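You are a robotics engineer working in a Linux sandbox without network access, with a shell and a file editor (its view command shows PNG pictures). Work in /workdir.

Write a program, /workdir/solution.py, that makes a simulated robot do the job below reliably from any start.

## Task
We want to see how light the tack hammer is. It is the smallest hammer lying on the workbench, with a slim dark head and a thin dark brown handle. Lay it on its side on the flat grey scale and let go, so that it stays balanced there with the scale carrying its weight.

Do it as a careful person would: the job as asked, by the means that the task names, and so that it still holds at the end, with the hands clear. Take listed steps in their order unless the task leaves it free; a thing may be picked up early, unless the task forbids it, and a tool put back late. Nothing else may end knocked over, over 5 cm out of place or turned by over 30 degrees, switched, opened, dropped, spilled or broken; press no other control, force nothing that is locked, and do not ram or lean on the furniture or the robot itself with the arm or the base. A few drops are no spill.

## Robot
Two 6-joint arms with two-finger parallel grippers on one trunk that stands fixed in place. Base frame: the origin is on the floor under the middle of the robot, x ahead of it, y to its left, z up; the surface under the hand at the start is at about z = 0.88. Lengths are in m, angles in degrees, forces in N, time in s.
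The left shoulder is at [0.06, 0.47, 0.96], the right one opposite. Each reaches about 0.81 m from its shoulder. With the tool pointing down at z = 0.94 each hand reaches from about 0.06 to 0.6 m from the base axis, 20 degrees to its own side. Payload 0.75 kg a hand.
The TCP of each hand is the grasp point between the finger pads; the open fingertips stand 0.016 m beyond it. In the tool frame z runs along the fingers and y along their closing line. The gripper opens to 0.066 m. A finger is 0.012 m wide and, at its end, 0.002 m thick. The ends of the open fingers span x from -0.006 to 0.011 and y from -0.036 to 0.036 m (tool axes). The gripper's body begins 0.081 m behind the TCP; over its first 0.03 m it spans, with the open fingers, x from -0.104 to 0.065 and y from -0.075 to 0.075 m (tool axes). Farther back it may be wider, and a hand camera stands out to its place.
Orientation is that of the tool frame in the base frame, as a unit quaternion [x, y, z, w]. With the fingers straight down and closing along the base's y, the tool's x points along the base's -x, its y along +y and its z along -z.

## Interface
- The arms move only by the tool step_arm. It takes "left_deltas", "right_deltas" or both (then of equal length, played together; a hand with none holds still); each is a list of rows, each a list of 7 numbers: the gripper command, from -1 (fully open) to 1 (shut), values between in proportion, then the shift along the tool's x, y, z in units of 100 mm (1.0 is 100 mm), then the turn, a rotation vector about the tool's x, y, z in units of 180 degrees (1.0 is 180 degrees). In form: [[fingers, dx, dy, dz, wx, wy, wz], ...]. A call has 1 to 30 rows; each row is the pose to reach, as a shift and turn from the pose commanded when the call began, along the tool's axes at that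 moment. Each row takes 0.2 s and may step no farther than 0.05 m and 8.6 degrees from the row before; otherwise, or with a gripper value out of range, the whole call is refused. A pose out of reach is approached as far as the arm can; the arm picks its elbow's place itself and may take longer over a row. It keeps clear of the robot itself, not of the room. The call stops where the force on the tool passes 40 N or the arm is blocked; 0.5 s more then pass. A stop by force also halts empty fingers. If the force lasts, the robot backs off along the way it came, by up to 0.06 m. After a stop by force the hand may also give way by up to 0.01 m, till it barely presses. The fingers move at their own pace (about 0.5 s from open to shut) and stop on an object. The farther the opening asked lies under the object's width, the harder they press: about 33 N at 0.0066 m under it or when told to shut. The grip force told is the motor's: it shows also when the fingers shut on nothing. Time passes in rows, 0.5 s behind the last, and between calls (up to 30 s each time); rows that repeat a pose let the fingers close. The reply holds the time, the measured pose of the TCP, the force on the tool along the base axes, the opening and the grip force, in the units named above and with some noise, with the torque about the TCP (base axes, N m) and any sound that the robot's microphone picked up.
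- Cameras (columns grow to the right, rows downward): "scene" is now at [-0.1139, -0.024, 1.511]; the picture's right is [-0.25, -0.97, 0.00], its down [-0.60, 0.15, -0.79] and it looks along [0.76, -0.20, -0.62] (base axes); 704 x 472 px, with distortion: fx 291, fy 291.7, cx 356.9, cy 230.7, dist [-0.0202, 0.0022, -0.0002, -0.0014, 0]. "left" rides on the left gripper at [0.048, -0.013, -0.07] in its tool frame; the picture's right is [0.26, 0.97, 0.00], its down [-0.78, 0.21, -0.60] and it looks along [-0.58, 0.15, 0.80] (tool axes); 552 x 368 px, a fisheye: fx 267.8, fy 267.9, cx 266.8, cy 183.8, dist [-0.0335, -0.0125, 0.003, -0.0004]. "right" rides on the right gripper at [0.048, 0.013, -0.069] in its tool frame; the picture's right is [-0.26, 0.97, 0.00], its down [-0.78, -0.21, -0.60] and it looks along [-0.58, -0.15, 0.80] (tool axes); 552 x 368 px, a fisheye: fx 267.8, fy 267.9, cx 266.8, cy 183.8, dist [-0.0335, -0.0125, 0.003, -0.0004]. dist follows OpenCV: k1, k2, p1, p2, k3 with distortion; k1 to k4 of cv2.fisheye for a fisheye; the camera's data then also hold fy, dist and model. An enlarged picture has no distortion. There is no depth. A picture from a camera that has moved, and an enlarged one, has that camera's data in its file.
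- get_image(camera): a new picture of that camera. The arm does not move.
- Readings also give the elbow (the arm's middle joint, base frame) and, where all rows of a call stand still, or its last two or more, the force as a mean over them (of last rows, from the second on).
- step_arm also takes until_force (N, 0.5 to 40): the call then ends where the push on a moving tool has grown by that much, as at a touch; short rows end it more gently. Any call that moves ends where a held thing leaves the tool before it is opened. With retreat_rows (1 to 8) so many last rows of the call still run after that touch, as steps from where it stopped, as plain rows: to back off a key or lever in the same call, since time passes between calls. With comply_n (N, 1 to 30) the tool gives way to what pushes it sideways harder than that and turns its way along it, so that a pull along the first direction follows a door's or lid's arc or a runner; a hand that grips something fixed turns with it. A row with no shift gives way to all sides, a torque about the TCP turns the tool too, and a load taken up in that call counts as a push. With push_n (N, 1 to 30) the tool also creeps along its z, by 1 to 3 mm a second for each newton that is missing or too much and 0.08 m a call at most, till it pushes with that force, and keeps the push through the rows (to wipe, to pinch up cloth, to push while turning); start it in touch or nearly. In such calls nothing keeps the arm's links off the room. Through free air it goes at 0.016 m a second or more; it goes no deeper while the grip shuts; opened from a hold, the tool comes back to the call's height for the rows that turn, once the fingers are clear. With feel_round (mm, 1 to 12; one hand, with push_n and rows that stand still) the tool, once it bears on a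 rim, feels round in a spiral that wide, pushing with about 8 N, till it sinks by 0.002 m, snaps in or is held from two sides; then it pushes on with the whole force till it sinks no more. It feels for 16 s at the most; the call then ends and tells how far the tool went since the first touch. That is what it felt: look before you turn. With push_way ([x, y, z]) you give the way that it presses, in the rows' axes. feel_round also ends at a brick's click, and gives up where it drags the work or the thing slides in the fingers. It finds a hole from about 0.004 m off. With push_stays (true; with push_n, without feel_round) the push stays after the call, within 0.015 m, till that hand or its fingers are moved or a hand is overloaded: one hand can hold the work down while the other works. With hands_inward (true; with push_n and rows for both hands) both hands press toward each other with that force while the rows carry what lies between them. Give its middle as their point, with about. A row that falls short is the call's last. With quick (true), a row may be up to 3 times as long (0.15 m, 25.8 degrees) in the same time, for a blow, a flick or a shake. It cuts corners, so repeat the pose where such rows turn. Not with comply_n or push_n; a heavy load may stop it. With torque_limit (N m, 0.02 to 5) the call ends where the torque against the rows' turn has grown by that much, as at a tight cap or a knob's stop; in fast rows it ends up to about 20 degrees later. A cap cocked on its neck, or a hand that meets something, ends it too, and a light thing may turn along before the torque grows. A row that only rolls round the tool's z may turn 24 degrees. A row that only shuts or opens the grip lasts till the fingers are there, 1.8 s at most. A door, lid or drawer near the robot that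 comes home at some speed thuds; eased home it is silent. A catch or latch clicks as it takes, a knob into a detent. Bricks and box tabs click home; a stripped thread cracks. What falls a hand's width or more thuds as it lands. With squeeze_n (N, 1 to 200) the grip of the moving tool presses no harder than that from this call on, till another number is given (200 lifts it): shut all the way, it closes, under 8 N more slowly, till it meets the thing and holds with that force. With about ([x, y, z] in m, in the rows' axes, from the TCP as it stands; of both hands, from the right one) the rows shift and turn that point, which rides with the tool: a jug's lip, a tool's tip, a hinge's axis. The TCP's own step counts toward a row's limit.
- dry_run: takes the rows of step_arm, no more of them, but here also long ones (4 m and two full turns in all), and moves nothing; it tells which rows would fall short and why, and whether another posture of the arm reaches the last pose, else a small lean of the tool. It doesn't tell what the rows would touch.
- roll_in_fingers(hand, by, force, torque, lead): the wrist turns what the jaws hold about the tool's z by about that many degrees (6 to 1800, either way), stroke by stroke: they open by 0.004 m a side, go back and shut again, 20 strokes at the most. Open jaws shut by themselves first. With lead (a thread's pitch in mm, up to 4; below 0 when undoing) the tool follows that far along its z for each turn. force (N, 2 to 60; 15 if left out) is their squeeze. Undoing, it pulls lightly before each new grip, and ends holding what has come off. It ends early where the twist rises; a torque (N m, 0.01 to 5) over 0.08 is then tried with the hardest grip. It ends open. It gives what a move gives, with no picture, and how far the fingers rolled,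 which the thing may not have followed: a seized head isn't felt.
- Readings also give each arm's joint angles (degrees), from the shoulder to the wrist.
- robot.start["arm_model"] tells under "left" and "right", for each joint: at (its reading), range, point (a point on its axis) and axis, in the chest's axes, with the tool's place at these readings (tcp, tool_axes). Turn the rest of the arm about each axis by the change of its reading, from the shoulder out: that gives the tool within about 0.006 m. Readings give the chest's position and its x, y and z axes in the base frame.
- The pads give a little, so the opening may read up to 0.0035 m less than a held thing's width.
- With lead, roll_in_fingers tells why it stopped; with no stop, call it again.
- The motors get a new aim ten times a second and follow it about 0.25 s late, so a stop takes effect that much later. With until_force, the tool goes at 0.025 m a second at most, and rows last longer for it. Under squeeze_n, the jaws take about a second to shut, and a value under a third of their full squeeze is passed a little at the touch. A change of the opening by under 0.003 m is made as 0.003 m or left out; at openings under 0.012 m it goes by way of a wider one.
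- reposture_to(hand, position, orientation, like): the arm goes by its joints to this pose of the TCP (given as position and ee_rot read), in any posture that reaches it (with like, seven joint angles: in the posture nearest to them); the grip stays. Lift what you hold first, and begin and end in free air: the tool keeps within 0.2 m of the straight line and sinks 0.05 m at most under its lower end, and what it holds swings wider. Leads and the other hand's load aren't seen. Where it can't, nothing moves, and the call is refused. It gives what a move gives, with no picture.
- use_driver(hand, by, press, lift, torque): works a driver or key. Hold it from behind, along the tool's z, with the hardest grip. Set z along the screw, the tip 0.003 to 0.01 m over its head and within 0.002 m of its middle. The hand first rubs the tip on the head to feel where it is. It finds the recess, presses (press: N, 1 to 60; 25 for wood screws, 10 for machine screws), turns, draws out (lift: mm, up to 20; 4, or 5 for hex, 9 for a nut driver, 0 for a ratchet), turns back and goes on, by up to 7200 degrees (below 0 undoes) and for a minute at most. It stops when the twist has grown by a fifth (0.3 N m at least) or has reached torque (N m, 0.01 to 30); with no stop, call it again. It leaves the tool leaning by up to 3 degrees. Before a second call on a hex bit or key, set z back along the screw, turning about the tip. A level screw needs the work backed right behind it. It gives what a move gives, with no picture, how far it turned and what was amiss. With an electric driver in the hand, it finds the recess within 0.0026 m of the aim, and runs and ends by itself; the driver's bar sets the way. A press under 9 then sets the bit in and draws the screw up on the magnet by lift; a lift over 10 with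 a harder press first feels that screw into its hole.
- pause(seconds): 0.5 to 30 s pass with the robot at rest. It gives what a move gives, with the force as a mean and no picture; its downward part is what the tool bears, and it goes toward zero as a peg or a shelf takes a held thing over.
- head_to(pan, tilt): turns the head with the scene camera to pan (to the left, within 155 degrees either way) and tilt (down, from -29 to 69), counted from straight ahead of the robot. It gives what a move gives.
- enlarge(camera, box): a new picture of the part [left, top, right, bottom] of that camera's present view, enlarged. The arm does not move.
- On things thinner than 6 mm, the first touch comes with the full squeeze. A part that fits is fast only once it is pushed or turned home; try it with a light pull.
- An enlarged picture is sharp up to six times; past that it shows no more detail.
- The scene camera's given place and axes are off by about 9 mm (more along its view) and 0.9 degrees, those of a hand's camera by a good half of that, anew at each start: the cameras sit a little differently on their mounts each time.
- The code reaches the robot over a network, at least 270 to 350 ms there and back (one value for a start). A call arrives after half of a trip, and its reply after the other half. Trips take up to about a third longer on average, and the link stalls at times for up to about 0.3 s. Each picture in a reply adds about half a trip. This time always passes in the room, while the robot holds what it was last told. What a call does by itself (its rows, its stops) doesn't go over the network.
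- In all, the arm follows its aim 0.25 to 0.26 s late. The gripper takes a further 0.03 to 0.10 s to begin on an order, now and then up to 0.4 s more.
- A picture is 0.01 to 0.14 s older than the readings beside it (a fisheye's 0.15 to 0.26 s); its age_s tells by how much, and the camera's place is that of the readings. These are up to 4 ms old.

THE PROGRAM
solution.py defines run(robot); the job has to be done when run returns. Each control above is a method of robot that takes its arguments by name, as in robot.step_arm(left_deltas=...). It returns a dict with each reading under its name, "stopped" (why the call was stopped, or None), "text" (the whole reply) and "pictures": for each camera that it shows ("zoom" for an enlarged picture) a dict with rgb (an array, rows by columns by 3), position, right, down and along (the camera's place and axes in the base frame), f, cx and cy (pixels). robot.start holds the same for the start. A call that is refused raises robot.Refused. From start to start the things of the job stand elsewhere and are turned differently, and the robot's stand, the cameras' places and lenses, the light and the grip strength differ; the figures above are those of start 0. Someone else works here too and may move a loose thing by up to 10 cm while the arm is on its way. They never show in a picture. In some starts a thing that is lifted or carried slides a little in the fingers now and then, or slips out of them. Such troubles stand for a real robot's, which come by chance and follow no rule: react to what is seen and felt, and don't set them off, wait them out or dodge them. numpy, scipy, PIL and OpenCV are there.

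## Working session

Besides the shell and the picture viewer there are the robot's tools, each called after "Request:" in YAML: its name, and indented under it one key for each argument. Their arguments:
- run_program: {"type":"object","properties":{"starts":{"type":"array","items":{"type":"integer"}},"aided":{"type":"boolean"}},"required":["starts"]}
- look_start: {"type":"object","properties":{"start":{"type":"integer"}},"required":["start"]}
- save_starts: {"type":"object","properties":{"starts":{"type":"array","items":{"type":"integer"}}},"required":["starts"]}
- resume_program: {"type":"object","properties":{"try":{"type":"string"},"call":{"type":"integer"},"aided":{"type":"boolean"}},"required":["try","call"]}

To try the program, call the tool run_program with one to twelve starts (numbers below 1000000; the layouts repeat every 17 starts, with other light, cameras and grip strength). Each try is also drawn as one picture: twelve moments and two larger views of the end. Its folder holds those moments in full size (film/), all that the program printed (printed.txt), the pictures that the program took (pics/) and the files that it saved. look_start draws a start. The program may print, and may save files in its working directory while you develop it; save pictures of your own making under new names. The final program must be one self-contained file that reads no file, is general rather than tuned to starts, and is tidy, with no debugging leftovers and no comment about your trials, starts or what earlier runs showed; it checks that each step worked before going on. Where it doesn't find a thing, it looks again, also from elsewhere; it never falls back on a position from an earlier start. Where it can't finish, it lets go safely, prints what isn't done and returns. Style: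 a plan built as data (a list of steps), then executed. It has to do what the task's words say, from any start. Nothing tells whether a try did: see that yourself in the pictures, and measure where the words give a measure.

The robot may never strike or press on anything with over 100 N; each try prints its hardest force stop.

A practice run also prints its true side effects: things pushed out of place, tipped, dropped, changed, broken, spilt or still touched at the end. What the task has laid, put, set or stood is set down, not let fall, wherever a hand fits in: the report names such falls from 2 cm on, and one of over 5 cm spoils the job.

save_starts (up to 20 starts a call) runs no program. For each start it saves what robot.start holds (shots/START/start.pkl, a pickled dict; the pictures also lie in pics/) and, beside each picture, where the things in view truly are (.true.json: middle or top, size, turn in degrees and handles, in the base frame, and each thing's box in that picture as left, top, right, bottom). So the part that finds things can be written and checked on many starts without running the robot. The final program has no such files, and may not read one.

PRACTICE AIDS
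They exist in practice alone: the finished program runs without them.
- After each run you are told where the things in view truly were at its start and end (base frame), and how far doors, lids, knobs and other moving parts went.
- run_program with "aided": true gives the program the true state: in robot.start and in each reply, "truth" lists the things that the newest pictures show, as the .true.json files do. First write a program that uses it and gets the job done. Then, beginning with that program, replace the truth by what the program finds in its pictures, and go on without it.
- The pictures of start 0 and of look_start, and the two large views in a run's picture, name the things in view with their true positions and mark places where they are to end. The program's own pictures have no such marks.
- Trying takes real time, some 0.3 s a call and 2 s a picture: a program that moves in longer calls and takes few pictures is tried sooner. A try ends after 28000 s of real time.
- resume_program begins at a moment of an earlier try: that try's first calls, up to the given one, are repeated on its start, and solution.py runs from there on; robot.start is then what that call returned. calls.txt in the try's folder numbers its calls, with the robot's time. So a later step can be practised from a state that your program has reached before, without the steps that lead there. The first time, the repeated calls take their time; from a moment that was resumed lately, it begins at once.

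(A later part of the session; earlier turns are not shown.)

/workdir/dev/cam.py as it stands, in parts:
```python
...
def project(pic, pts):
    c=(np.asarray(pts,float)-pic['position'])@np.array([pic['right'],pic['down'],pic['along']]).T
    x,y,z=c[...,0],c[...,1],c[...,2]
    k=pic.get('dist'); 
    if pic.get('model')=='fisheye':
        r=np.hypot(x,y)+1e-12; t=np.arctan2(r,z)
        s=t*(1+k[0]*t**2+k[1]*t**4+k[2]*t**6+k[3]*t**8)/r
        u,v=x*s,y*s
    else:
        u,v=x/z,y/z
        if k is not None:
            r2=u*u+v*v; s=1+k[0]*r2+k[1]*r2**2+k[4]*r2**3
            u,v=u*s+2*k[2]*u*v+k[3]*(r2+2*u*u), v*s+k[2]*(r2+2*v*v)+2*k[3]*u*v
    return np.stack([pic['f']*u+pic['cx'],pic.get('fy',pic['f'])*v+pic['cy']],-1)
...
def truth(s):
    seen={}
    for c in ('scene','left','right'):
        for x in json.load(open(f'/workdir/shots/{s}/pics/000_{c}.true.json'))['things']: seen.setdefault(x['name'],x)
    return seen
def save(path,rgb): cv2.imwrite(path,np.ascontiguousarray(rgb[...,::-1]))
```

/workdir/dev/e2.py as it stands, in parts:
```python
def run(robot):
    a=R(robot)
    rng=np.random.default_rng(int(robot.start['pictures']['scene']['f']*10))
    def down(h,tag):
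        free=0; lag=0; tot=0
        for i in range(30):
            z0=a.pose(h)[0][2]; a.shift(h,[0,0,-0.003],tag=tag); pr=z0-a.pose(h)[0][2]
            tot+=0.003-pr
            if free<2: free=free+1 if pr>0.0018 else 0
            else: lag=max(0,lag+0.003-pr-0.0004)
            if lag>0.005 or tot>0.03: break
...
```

View /tmp/b.png

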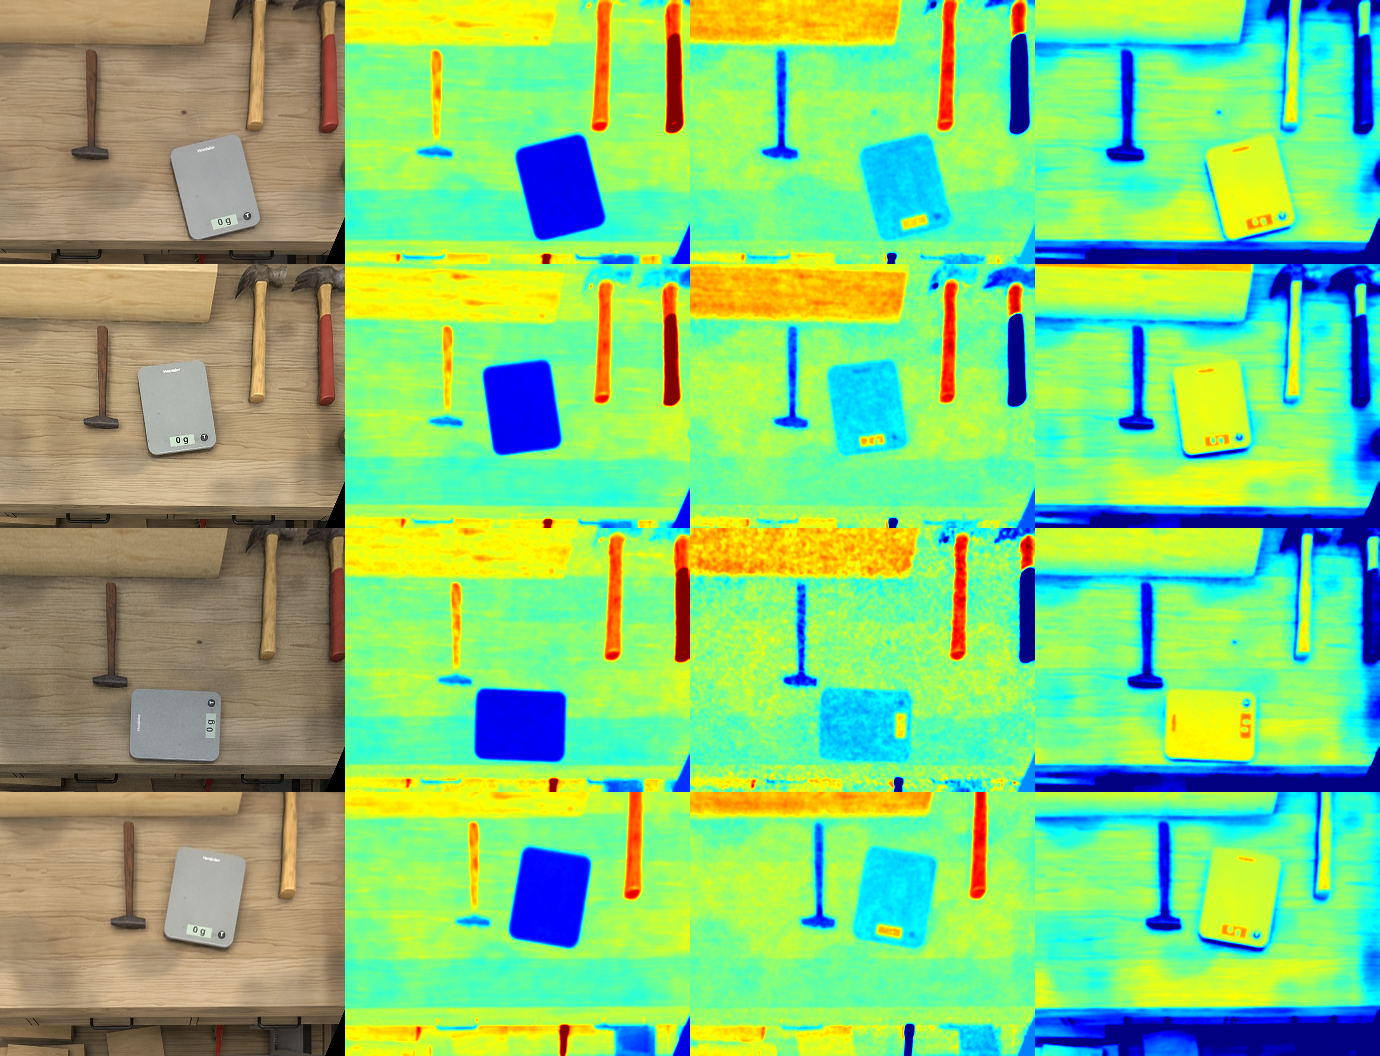

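```bash
cd /workdir; cat > dev/main.py <<'E'
"""Lay the tack hammer on its side on the bench scale.

Each round surveys the bench, builds a plan (a list of steps) and executes it.
If no single hand reaches both the hammer and a good place on the scale, one
hand lays the hammer on free bench and the other takes it from there in the
next round. A step that fails ends its round, and the next one plans afresh.

A pose on the bench is (x, y, heading in radians). The hammer's pose is the
middle of its head, heading along the handle. The scale's pose is the middle of
its top, heading toward the display.
"""
import itertools
from typing import NamedTuple

import cv2
import numpy as np
from scipy import ndimage, optimize
from scipy.spatial.transform import Rotation

# The things, in metres and in their own axes.
BENCH_Z = 0.88
SCALE_Z = BENCH_Z + 0.018
SCALE_HALF = (0.11, 0.085)
DISPLAY_AT, DISPLAY_HALF = (0.083, 0.0), (0.013, 0.031)
BUTTON_AT, BUTTON_RADIUS = (0.086, 0.055), 0.011
HEAD_HALF = (0.011, 0.0425)
HANDLE_END = 0.233
HANDLE_WIDTHS = (0.012, 0.029)
HAMMER_AXIS_HEIGHT = 0.01
HEAD_OUTLINE = np.array([(u, v) for u in (-0.011, 0.011) for v in np.linspace(-0.0425, 0.0425, 5)])
HANDLE_OUTLINE = np.array([(u, v) for u in np.linspace(0.03, HANDLE_END, 12) for v in (-0.012, 0.012)])
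OUTLINE = np.vstack([HEAD_OUTLINE, HANDLE_OUTLINE])

# The robot and its ways.
SIDES = {"left": 1, "right": -1}
PARK = (0.28, 0.42, 1.08)
WORK_AREA = ((0.14, -0.48), (0.84, 0.44))
HEAD_AIMS = ((0, 48), (12, 42), (-12, 54))
FULL_OPENING = 0.066
RELEASE_OPENING = 0.05
TIP_HEIGHT = 0.019
LOOK_OFFSETS = ((0.04, 0.0, -0.11), (0.025, 0.0, -0.06))
CARRY_HEIGHT = 0.045
TOUCH_STEP = 0.003
MAX_ROUNDS = 12


class Trouble(Exception):
    """A step did not work."""


# ---------------------------------------------------------------- geometry

def wrap(angle):
    return (angle + np.pi) % (2 * np.pi) - np.pi


def to_world(poses, points):
    """Base coordinates (..., n, 2) of n points given in the axes of poses (..., 3)."""
    x, y, heading = np.moveaxis(np.asarray(poses, float)[..., None, :], -1, 0)
    u, v = np.asarray(points, float).T
    cos, sin = np.cos(heading), np.sin(heading)
    return np.stack([x + cos * u - sin * v, y + sin * u + cos * v], -1)


def to_local(pose, points):
    """Points of the base frame in the axes of one pose."""
    cos, sin = np.cos(pose[2]), np.sin(pose[2])
    return (points - pose[:2]) @ np.array([[cos, -sin], [sin, cos]])


def box_distance(points, half, centre=(0.0, 0.0)):
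    """Signed distance of points from a rectangle, below zero inside it."""
    beyond = np.abs(points - np.asarray(centre)) - half
    return np.linalg.norm(np.maximum(beyond, 0), axis=-1) + np.minimum(beyond.max(-1), 0)


def head_distance(points):
    return box_distance(points, HEAD_HALF)


def handle_distance(points):
    half_width = np.interp(points[..., 0], (0.03, 0.15), (0.0085, 0.0125))
    return np.maximum(np.abs(points[..., 1]) - half_width,
                      np.abs(points[..., 0] - HANDLE_END / 2) - HANDLE_END / 2)


def scale_distance(points):
    corner = 0.018
    return box_distance(points, np.subtract(SCALE_HALF, corner)) - corner


def lattice(*axes):
    """All combinations of the axes' values, one per row."""
    return np.stack(np.meshgrid(*axes, indexing="ij"), -1).reshape(-1, len(axes))


def tool_rotation(heading, tilt=0.0, lean=0.0):
    """Fingers down astride a handle, tilted toward its end and leaning round it (degrees)."""
    turn = Rotation.from_euler("ZXY", [np.degrees(heading), lean, -tilt], degrees=True)
    return turn * Rotation.from_quat([0, 1, 0, 0])


# ------------------------------------------------------------------ seeing

def project(picture, points):
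    """Pixels at which a picture shows points of the base frame."""
    axes = np.array([picture["right"], picture["down"], picture["along"]])
    x, y, z = np.moveaxis((np.asarray(points) - picture["position"]) @ axes.T, -1, 0)
    k = picture.get("dist")
    if picture.get("model") == "fisheye":
        radius = np.hypot(x, y) + 1e-12
        angle = np.arctan2(radius, z)
        gain = angle * np.polyval([*k[::-1], 1], angle ** 2) / radius
        u, v = x * gain, y * gain
    else:
        u, v = x / z, y / z
        if k is not None:
            r2 = u * u + v * v
            gain = np.polyval([k[4], k[1], k[0], 1], r2)
            u, v = (u * gain + 2 * k[2] * u * v + k[3] * (r2 + 2 * u * u),
                    v * gain + 2 * k[3] * u * v + k[2] * (r2 + 2 * v * v))
    return np.stack([picture["f"] * u + picture["cx"],
                     picture.get("fy", picture["f"]) * v + picture["cy"]], -1)


def colours_at(picture, points, z):
    """Colours (rows, columns, 3) of a grid of points at height z; black outside the picture."""
    pixels = project(picture, np.dstack([points, np.full(points.shape[:2], z)]))
    return cv2.remap(np.asarray(picture["rgb"], np.float32), pixels.astype(np.float32), None,
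                     cv2.INTER_LINEAR)


def ramp(values, zero_at, one_at):
    return np.clip((values - zero_at) / (one_at - zero_at), 0, 1)


def template(parts, everything, ring):
    """Points and weights that score +1 for marked parts with an unmarked ring round them."""
    points = lattice(np.arange(-0.14, 0.26, 0.002), np.arange(-0.12, 0.121, 0.002))
    outside = everything(points)
    weights = np.zeros(len(points))
    for inside, beside in parts(points):
        around = beside & (outside > ring[0]) & (outside < ring[1])
        weights += inside / inside.sum() - around / around.sum()
    used = weights != 0
    return points[used], weights[used] / weights[weights > 0].sum()


def hammer_template(length):
    """Head and handle count alike; only the first length of the handle is looked at."""
    def parts(points):
        near_head = points[:, 0] < 0.022
        shaft = ~near_head & (points[:, 0] < length)
        return [(head_distance(points) < -0.001, near_head),
                (shaft & (handle_distance(points) < -0.001), shaft)]
    return template(parts, lambda p: np.minimum(head_distance(p), handle_distance(p)), (0.002, 0.014))


def scale_template():
    def parts(points):
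        depth = -scale_distance(points)
        return [(depth > 0, True), ((depth > 0) & (depth < 0.012), True)]
    return template(parts, scale_distance, (0.0, 0.012))


WHOLE_HAMMER = hammer_template(0.26)
HAMMER_FRONT = hammer_template(0.14)
SCALE_TOP = scale_template()


class TopView:
    """A picture redrawn as a map of a level plane, its colours relative to the bench's wood."""
    CELL = 0.002

    def __init__(self, picture, z, area=WORK_AREA):
        self.origin = np.array(area[0])
        xs, ys = (np.arange(low, high, self.CELL) for low, high in zip(*area))
        self.points = lattice(xs, ys).reshape(len(xs), len(ys), 2)
        colours = colours_at(picture, self.points, z)
        red, green, blue = np.moveaxis(np.log(cv2.GaussianBlur(colours, (0, 0), 0.8) + 4), -1, 0)
        lit = green > np.percentile(green, 90) - 0.7
        self.light, self.warmth, self.yellow = (
            feature - np.median(feature[lit]) for feature in (green, red - blue, 2 * green - red - blue))

    def sample(self, layer, points):
        cells = np.moveaxis((points - self.origin) / self.CELL, -1, 0)
        return ndimage.map_coordinates(layer, cells, order=1)

    def fit(self, evidence, shape, headings):
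        """The pose at which a template matches the evidence best, and its score."""
        points, weights = shape
        evidence = evidence.astype(np.float32)
        best_score, best = -np.inf, None
        for heading in headings:
            cells = np.round(to_world((0, 0, heading), points) / self.CELL).astype(int)
            corner = cells.min(0)
            kernel = np.zeros(cells.max(0) - corner + 1, np.float32)
            np.add.at(kernel, tuple((cells - corner).T), weights)
            scores = cv2.filter2D(evidence, -1, kernel, anchor=(int(-corner[1]), int(-corner[0])),
                                  borderType=cv2.BORDER_CONSTANT)
            peak = np.unravel_index(scores.argmax(), scores.shape)
            if scores[peak] > best_score:
                best_score, best = scores[peak], np.array([*self.points[peak], heading])
        simplex = best + np.vstack([np.zeros(3), np.diag([0.003, 0.003, 0.03])])
        result = optimize.minimize(lambda pose: -weights @ self.sample(evidence, to_world(pose, points)),
                                   best, method="Nelder-Mead",
                                   options={"initial_simplex": simplex, "xatol": 2e-4, "fatol": 1e-4})
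        return np.array([*result.x[:2], wrap(result.x[2])]), -result.fun

    def thin_dark_things(self):
        disc = cv2.getStructuringElement(cv2.MORPH_ELLIPSE, (25, 25))
        darkness = cv2.morphologyEx(self.light, cv2.MORPH_BLACKHAT, disc)
        not_painted_red = ramp(self.warmth, 0.65, 0.5)
        return ramp(darkness, 0.25, 0.6) * not_painted_red

    def grey_things(self):
        """+1/2 for light grey, -1/2 for wood, 0 where something dark is in the way."""
        return (ramp(self.warmth, -0.12, -0.28) - 0.5) * ramp(self.light, -0.5, -0.3)

    def bare_bench(self):
        warmth, yellow, light = (cv2.GaussianBlur(layer, (0, 0), 2.0)
                                 for layer in (self.warmth, self.yellow, self.light))
        return (np.abs(warmth) < 0.15) & (np.abs(yellow) < 0.055) & (light > -0.5)


def find_hammer(picture):
    """The hammer's pose in a picture of the whole work area, or None."""
    view = TopView(picture, BENCH_Z + HAMMER_AXIS_HEIGHT)
    pose, score = view.fit(view.thin_dark_things(), WHOLE_HAMMER, np.radians(np.arange(0, 360, 4)))
    return pose if score > 0.55 else None


def find_hammer_near(picture, expected, surface):
    """The hammer's pose close to where it is expected, or None."""
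    middle = to_world(expected, [(0.05, 0.0)])[0]
    view = TopView(picture, surface + HAMMER_AXIS_HEIGHT, (middle - 0.16, middle + 0.16))
    headings = expected[2] + np.radians(np.arange(-32, 33, 4))
    pose, score = view.fit(view.thin_dark_things(), HAMMER_FRONT, headings)
    return pose if score > 0.55 else None


def find_scale(picture, earlier=None):
    """The scale's pose, or None. With its display hidden it faces as it did earlier."""
    view = TopView(picture, SCALE_Z)
    pose, score = view.fit(view.grey_things(), SCALE_TOP, np.radians(np.arange(0, 180, 4)))
    if score < 0.45:
        return None
    both_ways = np.array([pose, (*pose[:2], wrap(pose[2] + np.pi))])
    display = lattice(np.linspace(-0.7, 0.7, 5), np.linspace(-0.9, 0.9, 15)) * DISPLAY_HALF + DISPLAY_AT
    pale_green = ramp(view.yellow, -0.02, 0.04) * ramp(view.warmth, -0.05, -0.15) * ramp(view.light, -0.2, 0.0)
    votes = view.sample(pale_green, to_world(both_ways, display)).mean(-1)
    if np.ptp(votes) > 0.25:
        return both_ways[votes.argmax()]
    if earlier is None:
        return None
    return both_ways[np.abs(wrap(both_ways[:, 2] - earlier[2])).argmin()]


def display_shows_weight(picture, scale):
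    """Whether the display's figures are wider than a lone zero with its unit."""
    across, along = np.arange(-0.008, 0.0081, 0.0005), np.arange(-0.027, 0.0271, 0.0005)
    points = to_world(scale, lattice(across, along) + DISPLAY_AT).reshape(len(across), len(along), 2)
    green = colours_at(picture, points, SCALE_Z)[..., 1]
    inked = along[(green < 0.65 * np.percentile(green, 85)).mean(0) > 0.1]
    return inked.size > 0 and np.ptp(inked) > 0.036


class Room:
    """How far each place is from the bench's edge and from all things but hammer and scale."""

    def __init__(self, picture, hammer, scale):
        self.view = TopView(picture, BENCH_Z + HAMMER_AXIS_HEIGHT)
        at_hammer = to_local(hammer, self.view.points)
        free = (self.view.bare_bench()
                | (np.minimum(head_distance(at_hammer), handle_distance(at_hammer)) < 0.018)
                | (scale_distance(to_local(scale, self.view.points)) < 0.02))
        taken = ndimage.binary_opening(~free, np.ones((5, 5)))
        self.distance = ndimage.distance_transform_edt(~taken) * TopView.CELL

    def around(self, poses, outline):
        return self.view.sample(self.distance, to_world(poses, outline)).min(-1)


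# ---------------------------------------------------------------- planning

class Grip(NamedTuple):
    """A way to hold the handle: with which hand, how far from the head, at which angles."""
    hand: str
    along: float
    tilt: float
    lean: float

    def cost(self):
        return 40 * (self.along - 0.035) + ((self.tilt - 20) / 20) ** 2 + abs(self.lean) / 5

    def tool_pose(self, hammer, z):
        point = to_world(hammer, [(self.along, 0.0)])[0]
        return np.array([*point, z]), tool_rotation(hammer[2], self.tilt, self.lean)

    def fingers(self):
        """The strip that the open fingertips sweep, in the hammer's axes."""
        return lattice([self.along - 0.005, self.along + 0.015], np.linspace(-0.036, 0.036, 5))


GRIPS = [Grip(*choice) for choice in itertools.product(
    SIDES, (0.035, 0.06, 0.085), (-15, 0, 10, 20, 25, 30, 35), (0, -8, 8))]


class Move(NamedTuple):
    """Where the hammer is taken next, with which grip and by which poses."""
    cost: float
    grip: Grip
    path: np.ndarray
    onto_scale: bool


def shortfall(margin, wanted, least=-np.inf):
    """A cost that is 0 at the wanted margin, 1 a centimetre under it, infinite under the least."""
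    return np.where(margin < least, np.inf, (np.maximum(wanted - margin, 0) / 0.01) ** 2)


def button_margin(scale, poses, outline):
    points = to_local(scale, to_world(poses, outline))
    return np.linalg.norm(points - BUTTON_AT, axis=-1).min(-1) - BUTTON_RADIUS


def edge_margin(scale, poses, outline):
    """How far the outline lies inside the scale's edge."""
    return -scale_distance(to_local(scale, to_world(poses, outline))).max(-1)


def between(poses, spacing):
    """Poses along a chain, so close that no part of the hammer moves farther than spacing."""
    chain = [poses[0]]
    for start, end in zip(poses[:-1], poses[1:]):
        travel = np.linalg.norm(end[:2] - start[:2]) + HANDLE_END * abs(end[2] - start[2])
        chain.extend(np.linspace(start, end, int(travel / spacing) + 2)[1:])
    return np.array(chain)


class Planner:
    """Chooses the next move of the hammer for the bench as it was last seen."""
    RELAY_COST = 3.0

    def __init__(self, arms, hammer, scale, room):
        self.arms, self.hammer, self.scale, self.room = arms, hammer, scale, room

    def reach_cost(self, grip, poses, height, least=0.01):
        arm = self.arms[grip.hand]
        forward, left, up = -arm.hand_length * tool_rotation(0, grip.tilt, grip.lean).apply([0, 0, 1])
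        wrist = to_world(poses, [(grip.along + forward, left)])[..., 0, :] - arm.shoulder[:2]
        rise = BENCH_Z + TIP_HEIGHT + height + up - arm.shoulder[2]
        spare = arm.length - np.hypot(np.linalg.norm(wrist, axis=-1), rise)
        roll = np.abs(poses[..., 2] - np.arctan2(wrist[..., 1], wrist[..., 0]))
        return np.where(roll > np.radians(150), np.inf, 0.3 * shortfall(spare, 0.045, least) + 0.2 * roll ** 2)

    def pick_cost(self, grip):
        button = button_margin(self.scale, self.hammer, grip.fingers())
        return float(grip.cost() + self.reach_cost(grip, self.hammer, 0.025, least=0.003)
                     + 3 * shortfall(button, 0.02))

    def scale_places(self):
        """Poses on the scale and their costs: central, off the button and display, clear of things."""
        offsets = np.arange(-0.09, 0.091, 0.01)
        grid = lattice(offsets, offsets, np.radians(np.arange(-150, 151, 7.5)))
        poses = np.column_stack([to_world(self.scale, grid[:, :2]), grid[:, 2]])
        outline = to_local(self.scale, to_world(poses, OUTLINE))
        balance = to_local(self.scale, to_world(poses, [(0.05, 0.0)]))[:, 0]
        costs = (shortfall(edge_margin(self.scale, poses, HEAD_OUTLINE), 0.03, 0.012)
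                 + shortfall(button_margin(self.scale, poses, OUTLINE), 0.045, 0.025)
                 + shortfall(self.room.around(poses, HANDLE_OUTLINE), 0.045, 0.02)
                 + 0.5 * shortfall(box_distance(outline, DISPLAY_HALF, DISPLAY_AT).min(-1), 0.018)
                 + (np.linalg.norm(balance, axis=-1) / 0.025) ** 2)
        return poses[np.isfinite(costs)], costs[np.isfinite(costs)]

    def bench_places(self):
        """Poses on free bench and their costs."""
        poses = lattice(np.arange(0.22, 0.56, 0.015), np.arange(-0.3, 0.301, 0.015),
                        np.radians(np.arange(-90, 91, 15)))
        off_scale = scale_distance(to_local(self.scale, to_world(poses, OUTLINE))).min(-1)
        costs = (0.3 * shortfall(self.room.around(poses, HEAD_OUTLINE), 0.09, 0.055)
                 + shortfall(self.room.around(poses, HANDLE_OUTLINE), 0.045, 0.02)
                 + shortfall(off_scale, 0.045, 0.02)
                 + 2 * np.linalg.norm(poses[:, :2] - self.hammer[:2], axis=-1))
        return poses[np.isfinite(costs)], costs[np.isfinite(costs)]

    def route(self, grip, goal):
        """The cheapest path to the goal through one pose on the way, and its cost."""
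        routes = []
        for shifted, turned, back in itertools.product((0.5, 0, 1), (0.5, 0, 1), (0, 0.04, 0.08, -0.04)):
            via = self.hammer + (goal - self.hammer) * (shifted, shifted, turned) - (back, 0, 0)
            path = between([self.hammer, via, goal], 0.04)
            costs = (shortfall(self.room.around(path, OUTLINE), 0.03)
                     + 0.2 * shortfall(self.room.around(path, HEAD_OUTLINE), 0.06)
                     + 0.1 * shortfall(button_margin(self.scale, path, HEAD_OUTLINE), 0.02)
                     + 0.1 * self.reach_cost(grip, path, CARRY_HEIGHT, least=-np.inf) + 0.05)
            routes.append((0.3 * costs[1:].sum(), path))
        return min(routes, key=lambda route: route[0])

    def best_move(self, grips, poses, costs, onto_scale):
        """The cheapest move to one of the poses with one of the grips (a dict of their costs)."""
        choices = []
        for grip, grip_cost in grips.items():
            totals = grip_cost + costs + self.reach_cost(grip, poses, CARRY_HEIGHT)
            choices += [(totals[i], grip, poses[i]) for i in np.argsort(totals)[:3] if np.isfinite(totals[i])]
        moves = []
        for total, grip, goal in sorted(choices, key=lambda choice: choice[0])[:8]:
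            route_cost, path = self.route(grip, goal)
            moves.append(Move(total + route_cost, grip, path, onto_scale))
        return min(moves, key=lambda move: move.cost, default=None)

    def next_move(self, held=None):
        """Straight onto the scale, or to a place from which a new grip does that better."""
        grips = {held: 0.0} if held else {grip: self.pick_cost(grip) for grip in GRIPS}
        grips = {grip: cost for grip, cost in grips.items() if np.isfinite(cost)}
        on_scale, scale_costs = self.scale_places()
        on_bench, bench_costs = self.bench_places()
        onward = np.full(len(on_bench), np.inf)
        for grip in GRIPS:
            laying = np.min(scale_costs + self.reach_cost(grip, on_scale, CARRY_HEIGHT), initial=np.inf)
            taking = grip.cost() + self.reach_cost(grip, on_bench, 0.025, least=0.025)
            onward = np.minimum(onward, taking + laying)
        moves = [self.best_move(grips, on_scale, scale_costs, True),
                 self.best_move(grips, on_bench, bench_costs + onward + self.RELAY_COST, False)]
        return min(filter(None, moves), key=lambda move: move.cost, default=None)


# ------------------------------------------------------------------ moving

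class Arm:
    """One arm. Its joints are soft and sticky, so every move starts from the measured pose."""

    def __init__(self, robot, hand):
        self.robot, self.hand = robot, hand
        model = robot.start["arm_model"][hand]
        shoulder, elbow, wrist = np.array(model["point"])[[1, 3, 5]]
        self.shoulder = shoulder + robot.start["chest position"]
        self.length = np.linalg.norm(elbow - shoulder) + np.linalg.norm(wrist - elbow)
        self.hand_length = np.linalg.norm(model["tcp"] - wrist)
        self.fingers = -1.0
        self.read(robot.start)

    def read(self, reply):
        self.position = np.array(reply[f"{self.hand}_position"])
        self.rotation = Rotation.from_quat(reply[f"{self.hand}_ee_rot"])
        self.opening = reply[f"{self.hand}_grip_width"]
        self.push_up = reply[f"{self.hand}_ft_force"][2]

    def send(self, rows):
        rows = [[self.fingers, *map(float, row)] for row in rows]
        try:
            reply = self.robot.step_arm(**{f"{self.hand}_deltas": rows})
        except self.robot.Refused as refusal:
            raise Trouble(f"the {self.hand} arm refused a move: {refusal}") from refusal
        self.read(reply)
        if reply["stopped"]:
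            raise Trouble(f"the {self.hand} arm was stopped: {reply['stopped']}")

    def move(self, position, rotation=None, stride=0.03):
        """One straight move toward a pose; without a rotation the hand doesn't turn."""
        back = self.rotation.inv()
        shift = back.apply(position - self.position)
        turn = np.zeros(3) if rotation is None else (back * rotation).as_rotvec(degrees=True)
        count = int(max(np.linalg.norm(shift) / stride, np.linalg.norm(turn) / (200 * stride))) + 1
        whole = np.concatenate([shift / 0.1, turn / 180])
        self.send([whole * row / count for row in range(1, min(count, 30) + 1)])

    def go(self, position, rotation=None, tolerance=0.005, stride=0.03):
        """Moves, and corrects what is left, until the hand is at the pose."""
        for _ in range(5):
            self.move(position, rotation, stride)
            miss = np.linalg.norm(position - self.position)
            if miss < tolerance:
                return
        if miss > tolerance + 0.012:
            raise Trouble(f"the {self.hand} hand stays {miss * 1000:.0f} mm off its aim")

    def set_opening(self, width):
        self.fingers = 1 - 2 * width / FULL_OPENING
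        self.send(np.zeros((3, 6)))

    def touch_down(self, expected):
        """Sinks in small steps until the hand no longer follows; returns its height there.

        Friction also holds the hand for a while, so a standstill counts only near
        the expected height or under a clear load.
        """
        heights = [self.position[2]] * 2
        while expected - 0.018 < heights[-1] and len(heights) < 60:
            self.move(self.position - (0, 0, TOUCH_STEP))
            heights.append(self.position[2])
            standing = heights[-3] - heights[-1] < TOUCH_STEP / 2
            arrived = heights[-1] < min(expected + 0.012, heights[0] - 0.005)
            if standing and (arrived or self.push_up > 15):
                return heights[-1]
        raise Trouble(f"the {self.hand} hand felt no surface")

    def ease_off(self):
        """Takes the pressure back until the fingertips just leave the surface."""
        pressed = self.position[2]
        for _ in range(15):
            self.move(self.position + (0, 0, TOUCH_STEP))
            if self.position[2] > pressed + 0.0008:
                return

    def park(self):
        """Rises clear of what lies on the bench and leaves the scene camera's view."""
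        spot = np.multiply(PARK, (1, SIDES[self.hand], 1))
        clear = SCALE_Z + TIP_HEIGHT + 0.04
        for _ in range(4):
            if self.position[2] < clear - 0.008:
                self.move(np.array([*self.position[:2], clear]), stride=0.015)
        if self.position[2] < spot[2] - 0.08:
            self.move(self.position + self.rotation.apply([0.04, 0, -0.06]))
        if np.linalg.norm(spot - self.position) > 0.03:
            self.go(spot, tool_rotation(0), tolerance=0.02, stride=0.035)


# ----------------------------------------------------------------- the job

class Job:
    """What is known about the bench and the hands, and the steps that a plan is made of."""

    def __init__(self, robot):
        self.robot = robot
        self.arms = {hand: Arm(robot, hand) for hand in SIDES}
        self.hammer = self.scale = self.room = None
        self.scene = None
        self.held = None
        self.offset = np.zeros(3)
        self.table_z = BENCH_Z + TIP_HEIGHT
        self.laid = self.done = False

    # Plans

    def plan(self):
        """The steps of the next round, each as a function and its arguments."""
        if self.hammer is None:
            return [(self.clear_view,), (self.survey,), (self.check_result,)]
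        move = Planner(self.arms, self.hammer, self.scale, self.room).next_move(self.held)
        if move is None:
            raise Trouble("no hand can take the hammer to the scale")
        print(f"{move.grip.hand} hand takes the hammer to the {'scale' if move.onto_scale else 'free bench'}")
        take = [] if self.held else [(self.sight, move.grip), (self.grasp, move.grip)]
        return take + [(self.lift,), (self.carry, move.path), (self.check_scale,),
                       (self.set_down, move.onto_scale)]

    def execute(self, steps):
        for step, *arguments in steps:
            step(*arguments)

    # Looking

    def enlarged(self, area):
        corners = [(x, y, BENCH_Z) for x, y in lattice(*zip(*area))]
        size = self.scene["rgb"].shape[1::-1]
        pixels = np.clip(project(self.scene, corners), 0, size)
        box = [int(value) for value in (*pixels.min(0), *pixels.max(0))]
        return self.robot.enlarge(camera="scene", box=box)["pictures"]["zoom"]

    def clear_view(self):
        for arm in sorted(self.arms.values(), key=lambda arm: arm.position[2]):
            if arm.fingers > 0:
                arm.set_opening(RELEASE_OPENING)
            arm.park()

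    def survey(self):
        for pan, tilt in HEAD_AIMS:
            self.robot.head_to(pan=pan, tilt=tilt)
            self.scene = self.robot.get_image(camera="scene")["pictures"]["scene"]
            picture = self.enlarged(WORK_AREA)
            hammer, scale = find_hammer(picture), find_scale(picture, self.scale)
            if hammer is not None and scale is not None:
                if self.surfaces(scale, hammer, HEAD_OUTLINE) == [SCALE_Z]:
                    raised = find_hammer_near(picture, hammer, SCALE_Z)
                    hammer = hammer if raised is None else raised
                self.hammer, self.scale, self.room = hammer, scale, Room(picture, hammer, scale)
                return
        raise Trouble(f"the {'hammer' if hammer is None else 'scale'} is not to be seen")

    @staticmethod
    def surfaces(scale, hammer, outline):
        """Heights of the surfaces that may lie under a part of the hammer."""
        distances = scale_distance(to_local(scale, to_world(hammer, outline)))
        return [z for z, under in ((BENCH_Z, distances.min() > -0.012), (SCALE_Z, distances.min() < 0.012)) if under]

    def check_result(self):
        """Done if the hammer was set down, lies well inside the scale and touches nothing else."""
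        if not self.laid:
            return
        self.done = (edge_margin(self.scale, self.hammer, HEAD_OUTLINE) > 0.0
                     and edge_margin(self.scale, self.hammer, [(0.02, 0.0), (0.07, 0.0)]) > 0.025
                     and button_margin(self.scale, self.hammer, OUTLINE) > 0.004
                     and self.room.around(self.hammer, HANDLE_OUTLINE) > 0.008)
        if not self.done:
            print("the hammer doesn't lie well on the scale yet")
        elif not display_shows_weight(self.enlarged((self.scale[:2] - 0.15, self.scale[:2] + 0.15)), self.scale):
            print("not confirmed: the display shows no weight")

    def check_scale(self):
        """The scale has to be where the plan took it to be."""
        scale = find_scale(self.enlarged(WORK_AREA), self.scale)
        if scale is None:
            raise Trouble("the scale is not to be seen")
        corners = lattice(*[(-half, half) for half in SCALE_HALF])
        if np.linalg.norm(to_world(scale, corners) - to_world(self.scale, corners), axis=-1).max() > 0.015:
            self.scale = scale
            raise Trouble("the scale has moved")

    # Handling

    def sight(self, grip):
        """Closes in on the hammer, measuring with the hand's camera where it lies for this arm."""
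        arm = self.arms[grip.hand]
        surface = max(self.surfaces(self.scale, self.hammer, HEAD_OUTLINE))
        seen = self.hammer
        arm.set_opening(FULL_OPENING)
        for offset in LOOK_OFFSETS:
            position, rotation = grip.tool_pose(seen, surface + TIP_HEIGHT)
            arm.go(position + rotation.apply(offset), rotation, tolerance=0.01)
            self.robot.pause(seconds=0.5)
            picture = self.robot.get_image(camera=grip.hand)["pictures"][grip.hand]
            seen = find_hammer_near(picture, seen, surface)
            if seen is None or np.linalg.norm(seen[:2] - self.hammer[:2]) > 0.05:
                raise Trouble("the hammer is no longer where it was seen")
        self.offset = np.array([*(seen - self.hammer)[:2], wrap(seen[2] - self.hammer[2])])

    def grasp(self, grip):
        arm = self.arms[grip.hand]
        touches = np.add(self.surfaces(self.scale, self.hammer, grip.fingers()), TIP_HEIGHT)
        for height in (0.04, 0.025):
            arm.go(*grip.tool_pose(self.hammer + self.offset, touches.max() + height), tolerance=0.006, stride=0.015)
        self.laid = False
        touched = arm.touch_down(touches.min())
        if touched > touches.max() + 0.014:
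            raise Trouble("the fingers came down on something")
        arm.move(arm.position + (0, 0, 2 * TOUCH_STEP))
        arm.set_opening(0.0)
        self.held = grip
        self.check_hold()
        self.table_z = touched - touches[np.abs(touches - touched).argmin()] + BENCH_Z + TIP_HEIGHT

    def check_hold(self):
        if not HANDLE_WIDTHS[0] < self.arms[self.held.hand].opening < HANDLE_WIDTHS[1]:
            self.held = None
            raise Trouble("the handle is not between the fingers")

    def lift(self):
        arm = self.arms[self.held.hand]
        arm.go(np.array([*arm.position[:2], self.table_z + CARRY_HEIGHT - 0.005]), tolerance=0.007, stride=0.01)
        self.check_hold()

    def carry(self, path):
        """Carries low and in short moves, each of which corrects the height."""
        arm = self.arms[self.held.hand]
        for pose in [*path[1:], path[-1]]:
            arm.move(*self.held.tool_pose(pose + self.offset, self.table_z + CARRY_HEIGHT), stride=0.015)
            self.hammer = pose
            self.check_hold()

    def set_down(self, onto_scale=False):
        arm = self.arms[self.held.hand]
        arm.touch_down(self.table_z + (SCALE_Z - BENCH_Z if onto_scale else 0.0))
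        self.check_hold()
        arm.ease_off()
        arm.set_opening(RELEASE_OPENING)
        self.held, self.hammer, self.laid = None, None, onto_scale

    # Failing

    def take_stock(self):
        """After a failed step: keeps a hammer that is still held, otherwise looks afresh."""
        if self.held and self.arms[self.held.hand].opening < HANDLE_WIDTHS[0]:
            self.held = None
        if not self.held:
            self.hammer = None

    def give_up(self):
        """Sets a held hammer down where it is and takes the hands away."""
        for step in ([self.set_down] if self.held else []) + [self.clear_view]:
            try:
                step()
            except Trouble as trouble:
                print(trouble)
        print("not done: the tack hammer is not confirmed to lie on the scale")


def run(robot):
    job = Job(robot)
    for _ in range(2 * MAX_ROUNDS):
        try:
            job.execute(job.plan())
        except Trouble as trouble:
            print(trouble)
            job.take_stock()
        if job.done:
            print("done: the tack hammer lies on the scale")
            return
    job.give_up()
E
cat > dev/t_vision.py <<'E'
import sys,glob,time,pickle; sys.path.insert(0,'/workdir/dev')
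import numpy as np, cv2, main as M
from cam import truth, save
np.set_printoptions(precision=1, suppress=True, linewidth=200, floatmode='fixed')
scores=[]
_fit=M.TopView.fit
def fit(self,*a):
    p,s=_fit(self,*a); scores.append(s); return p,s
M.TopView.fit=fit
def tp(h): 
    a=np.radians(h['yaw']+90); return np.array([h['centre'][0]-0.111*np.cos(a)+0.003*np.sin(a),h['centre'][1]-0.111*np.sin(a)-0.003*np.cos(a),a])
def ts(t): return np.array([*t['centre'][:2],np.radians(t['yaw']-90)])
def err(p,q): return 'None' if p is None else str(np.r_[(p-q)[:2]*1000,np.degrees(M.wrap(p[2]-q[2]))])+f'/{scores[-1]:.2f}'
if __name__=='__main__':
  ims=[]
  for s in (1,2,6,7,8,9,10,11,13,14,15,16):
    log=pickle.load(open(f'/workdir/runs/003_start{s}/log.pkl','rb'))
    Z=[r['pictures']['zoom'] for n,k,r in log if n=='enlarge']
    L=[r['pictures']['left'] for n,k,r in log if n=='get_image' and k['camera']=='left']
    T=truth(s); H=tp(T['tack hammer']); S=ts(T['bench scale'])
    t=time.time(); h=M.find_hammer(Z[0]); eh=err(h,H); sc=M.find_scale(Z[0]); es=err(sc,S); t=time.time()-t
    hov=err(M.find_scale(Z[2],sc),sc); s3=M.find_scale(Z[3],sc); fin=err(s3,sc)
    M.find_hammer(Z[3]); fs=scores[-1]
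    print(s,'H',eh,'S',es,'hov',hov,'fin',fin,f'{fs:.2f}',M.display_shows_weight(Z[3],s3),'| far',err(M.find_hammer_near(L[0],H,0.88),H),'near',err(M.find_hammer_near(L[1],H,0.88),H),'over',err(M.find_hammer_near(L[2],H,0.88),H),f'{t:.1f}s')
    r=M.Room(Z[0],h,sc); im=M.colours_at(Z[0],r.view.points,0.89).astype(np.uint8); im[r.distance==0]//=3; ims.append(im[::-1,::-1])
  save('/tmp/a.png',cv2.resize(np.vstack([np.hstack(ims[i*4:i*4+4]) for i in range(3)]),None,fx=0.8,fy=0.8,interpolation=cv2.INTER_AREA))
E
python3 dev/t_vision.py
```

```text
1 H [-31.0  -8.0   0.0]/0.80 S [-26.4  -3.2   0.9]/0.88 hov [-0.0  1.4  0.6]/0.56 fin [-0.4 -0.6 -0.2]/0.79 0.70 True | far [-17.2  12.9  -1.7]/0.83 near [-11.4  11.9  -2.1]/0.73 over None 1.0s
2 H [-6.4  0.1 -1.0]/0.72 S [-2.3 -8.4 -0.6]/0.61 hov None fin [-0.8  2.3  0.4]/0.55 0.68 True | far [-2.2 -0.2 -3.8]/0.80 near [-3.6 -0.6 -3.8]/0.82 over [ 7.4 -1.8 -2.7]/0.59 1.0s
6 H [-18.3  23.8  -1.2]/0.74 S [-21.2  26.3  -0.1]/0.85 hov [-0.3  0.9  0.3]/0.75 fin [-0.1  0.0 -0.1]/0.85 0.65 False | far [ 12.3 -14.5  -4.0]/0.69 near [  2.3 -16.0  -3.8]/0.60 over [ 13.9 -13.4  -3.9]/0.57 1.0s
7 H [-11.2  -0.1  -0.5]/0.77 S [-11.4   5.6   0.5]/0.83 hov [-1.3 -0.6 -0.2]/0.61 fin [ 0.3  0.3 -0.0]/0.75 0.73 True | far [-1.5  0.6 -3.6]/0.77 near [ 0.1  1.7 -3.7]/0.77 over [12.0  3.6 -2.9]/0.60 1.0s
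8 H [-18.2  -2.7  -1.4]/0.75 S [-15.1  -4.2   0.2]/0.83 hov [-0.8 -0.8  0.1]/0.54 fin [0.3 0.6 0.2]/0.74 0.71 True | far [11.0  0.2 -4.4]/0.73 near [ 6.9  0.6 -4.7]/0.70 over [15.5  1.8 -4.1]/0.64 0.9s
9 H [-5.0  0.0  0.0]/0.77 S [-2.8  2.9 -0.0]/0.88 hov [-1.2  0.1  0.9]/0.59 fin [ 0.5  0.0 -0.2]/0.80 0.73 True | far [-23.1   1.9  -4.2]/0.78 near [-17.2   3.9  -4.1]/0.75 over [ 3.1  4.9 -3.6]/0.55 0.9s
10 H [1.0 2.0 0.0]/0.76 S [7.3 4.1 0.7]/0.80 hov [-0.1 -0.0 -0.0]/0.79 fin [-0.0 -0.0 -0.0]/0.80 0.72 False | far [-2.2  1.6 -5.2]/0.79 near [-2.5  2.9 -5.5]/0.82 over [11.8  2.9 -4.6]/0.62 0.9s
11 H [-1.0  6.0  0.0]/0.74 S [5.2 6.5 0.4]/0.79 hov [-0.3 -0.2  0.2]/0.71 fin [-0.2  0.1 -0.1]/0.80 0.69 False | far [-15.2   9.5   2.1]/0.80 near [-8.5  6.4  2.0]/0.75 over None 1.0s
13 H [ 7.0 16.0  0.0]/0.75 S [13.8 15.4  0.2]/0.78 hov [-14.1  -1.0   0.3]/0.50 fin [0.3 0.5 0.2]/0.69 0.71 True | far [ 2.1  3.3 -3.4]/0.75 near [ 2.8  2.8 -3.8]/0.75 over [ 9.6  4.6 -4.0]/0.63 0.9s
14 H [-14.7   4.1  -0.5]/0.74 S [-12.1   6.0   0.4]/0.84 hov [-1.5  0.1  0.6]/0.61 fin [-0.0 -0.0 -0.0]/0.75 0.73 False | far [ 8.0 -4.0  0.0]/0.75 near [ 2.0 -4.0  0.0]/0.72 over [18.0 -4.0  0.0]/0.61 0.9s
15 H [-15.4  -2.0  -1.0]/0.77 S [-11.3   0.4  -0.0]/0.83 hov [-0.2 -0.0 -0.0]/0.60 fin [-0.6 -0.1  0.1]/0.75 0.73 True | far [-9.5  1.8  2.6]/0.75 near [-8.8  1.8  1.9]/0.68 over None 0.9s
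16 H [-0.1 -3.3 -1.8]/0.72 S [-0.0 -4.0 -0.7]/0.72 hov [-0.3  0.2 -0.1]/0.73 fin [-0.1  0.2 -0.0]/0.72 0.65 False | far [13.6 -2.1 -1.9]/0.77 near [ 9.4 -4.3 -2.4]/0.78 over [17.5 -7.1 -1.2]/0.56 0.8s
```

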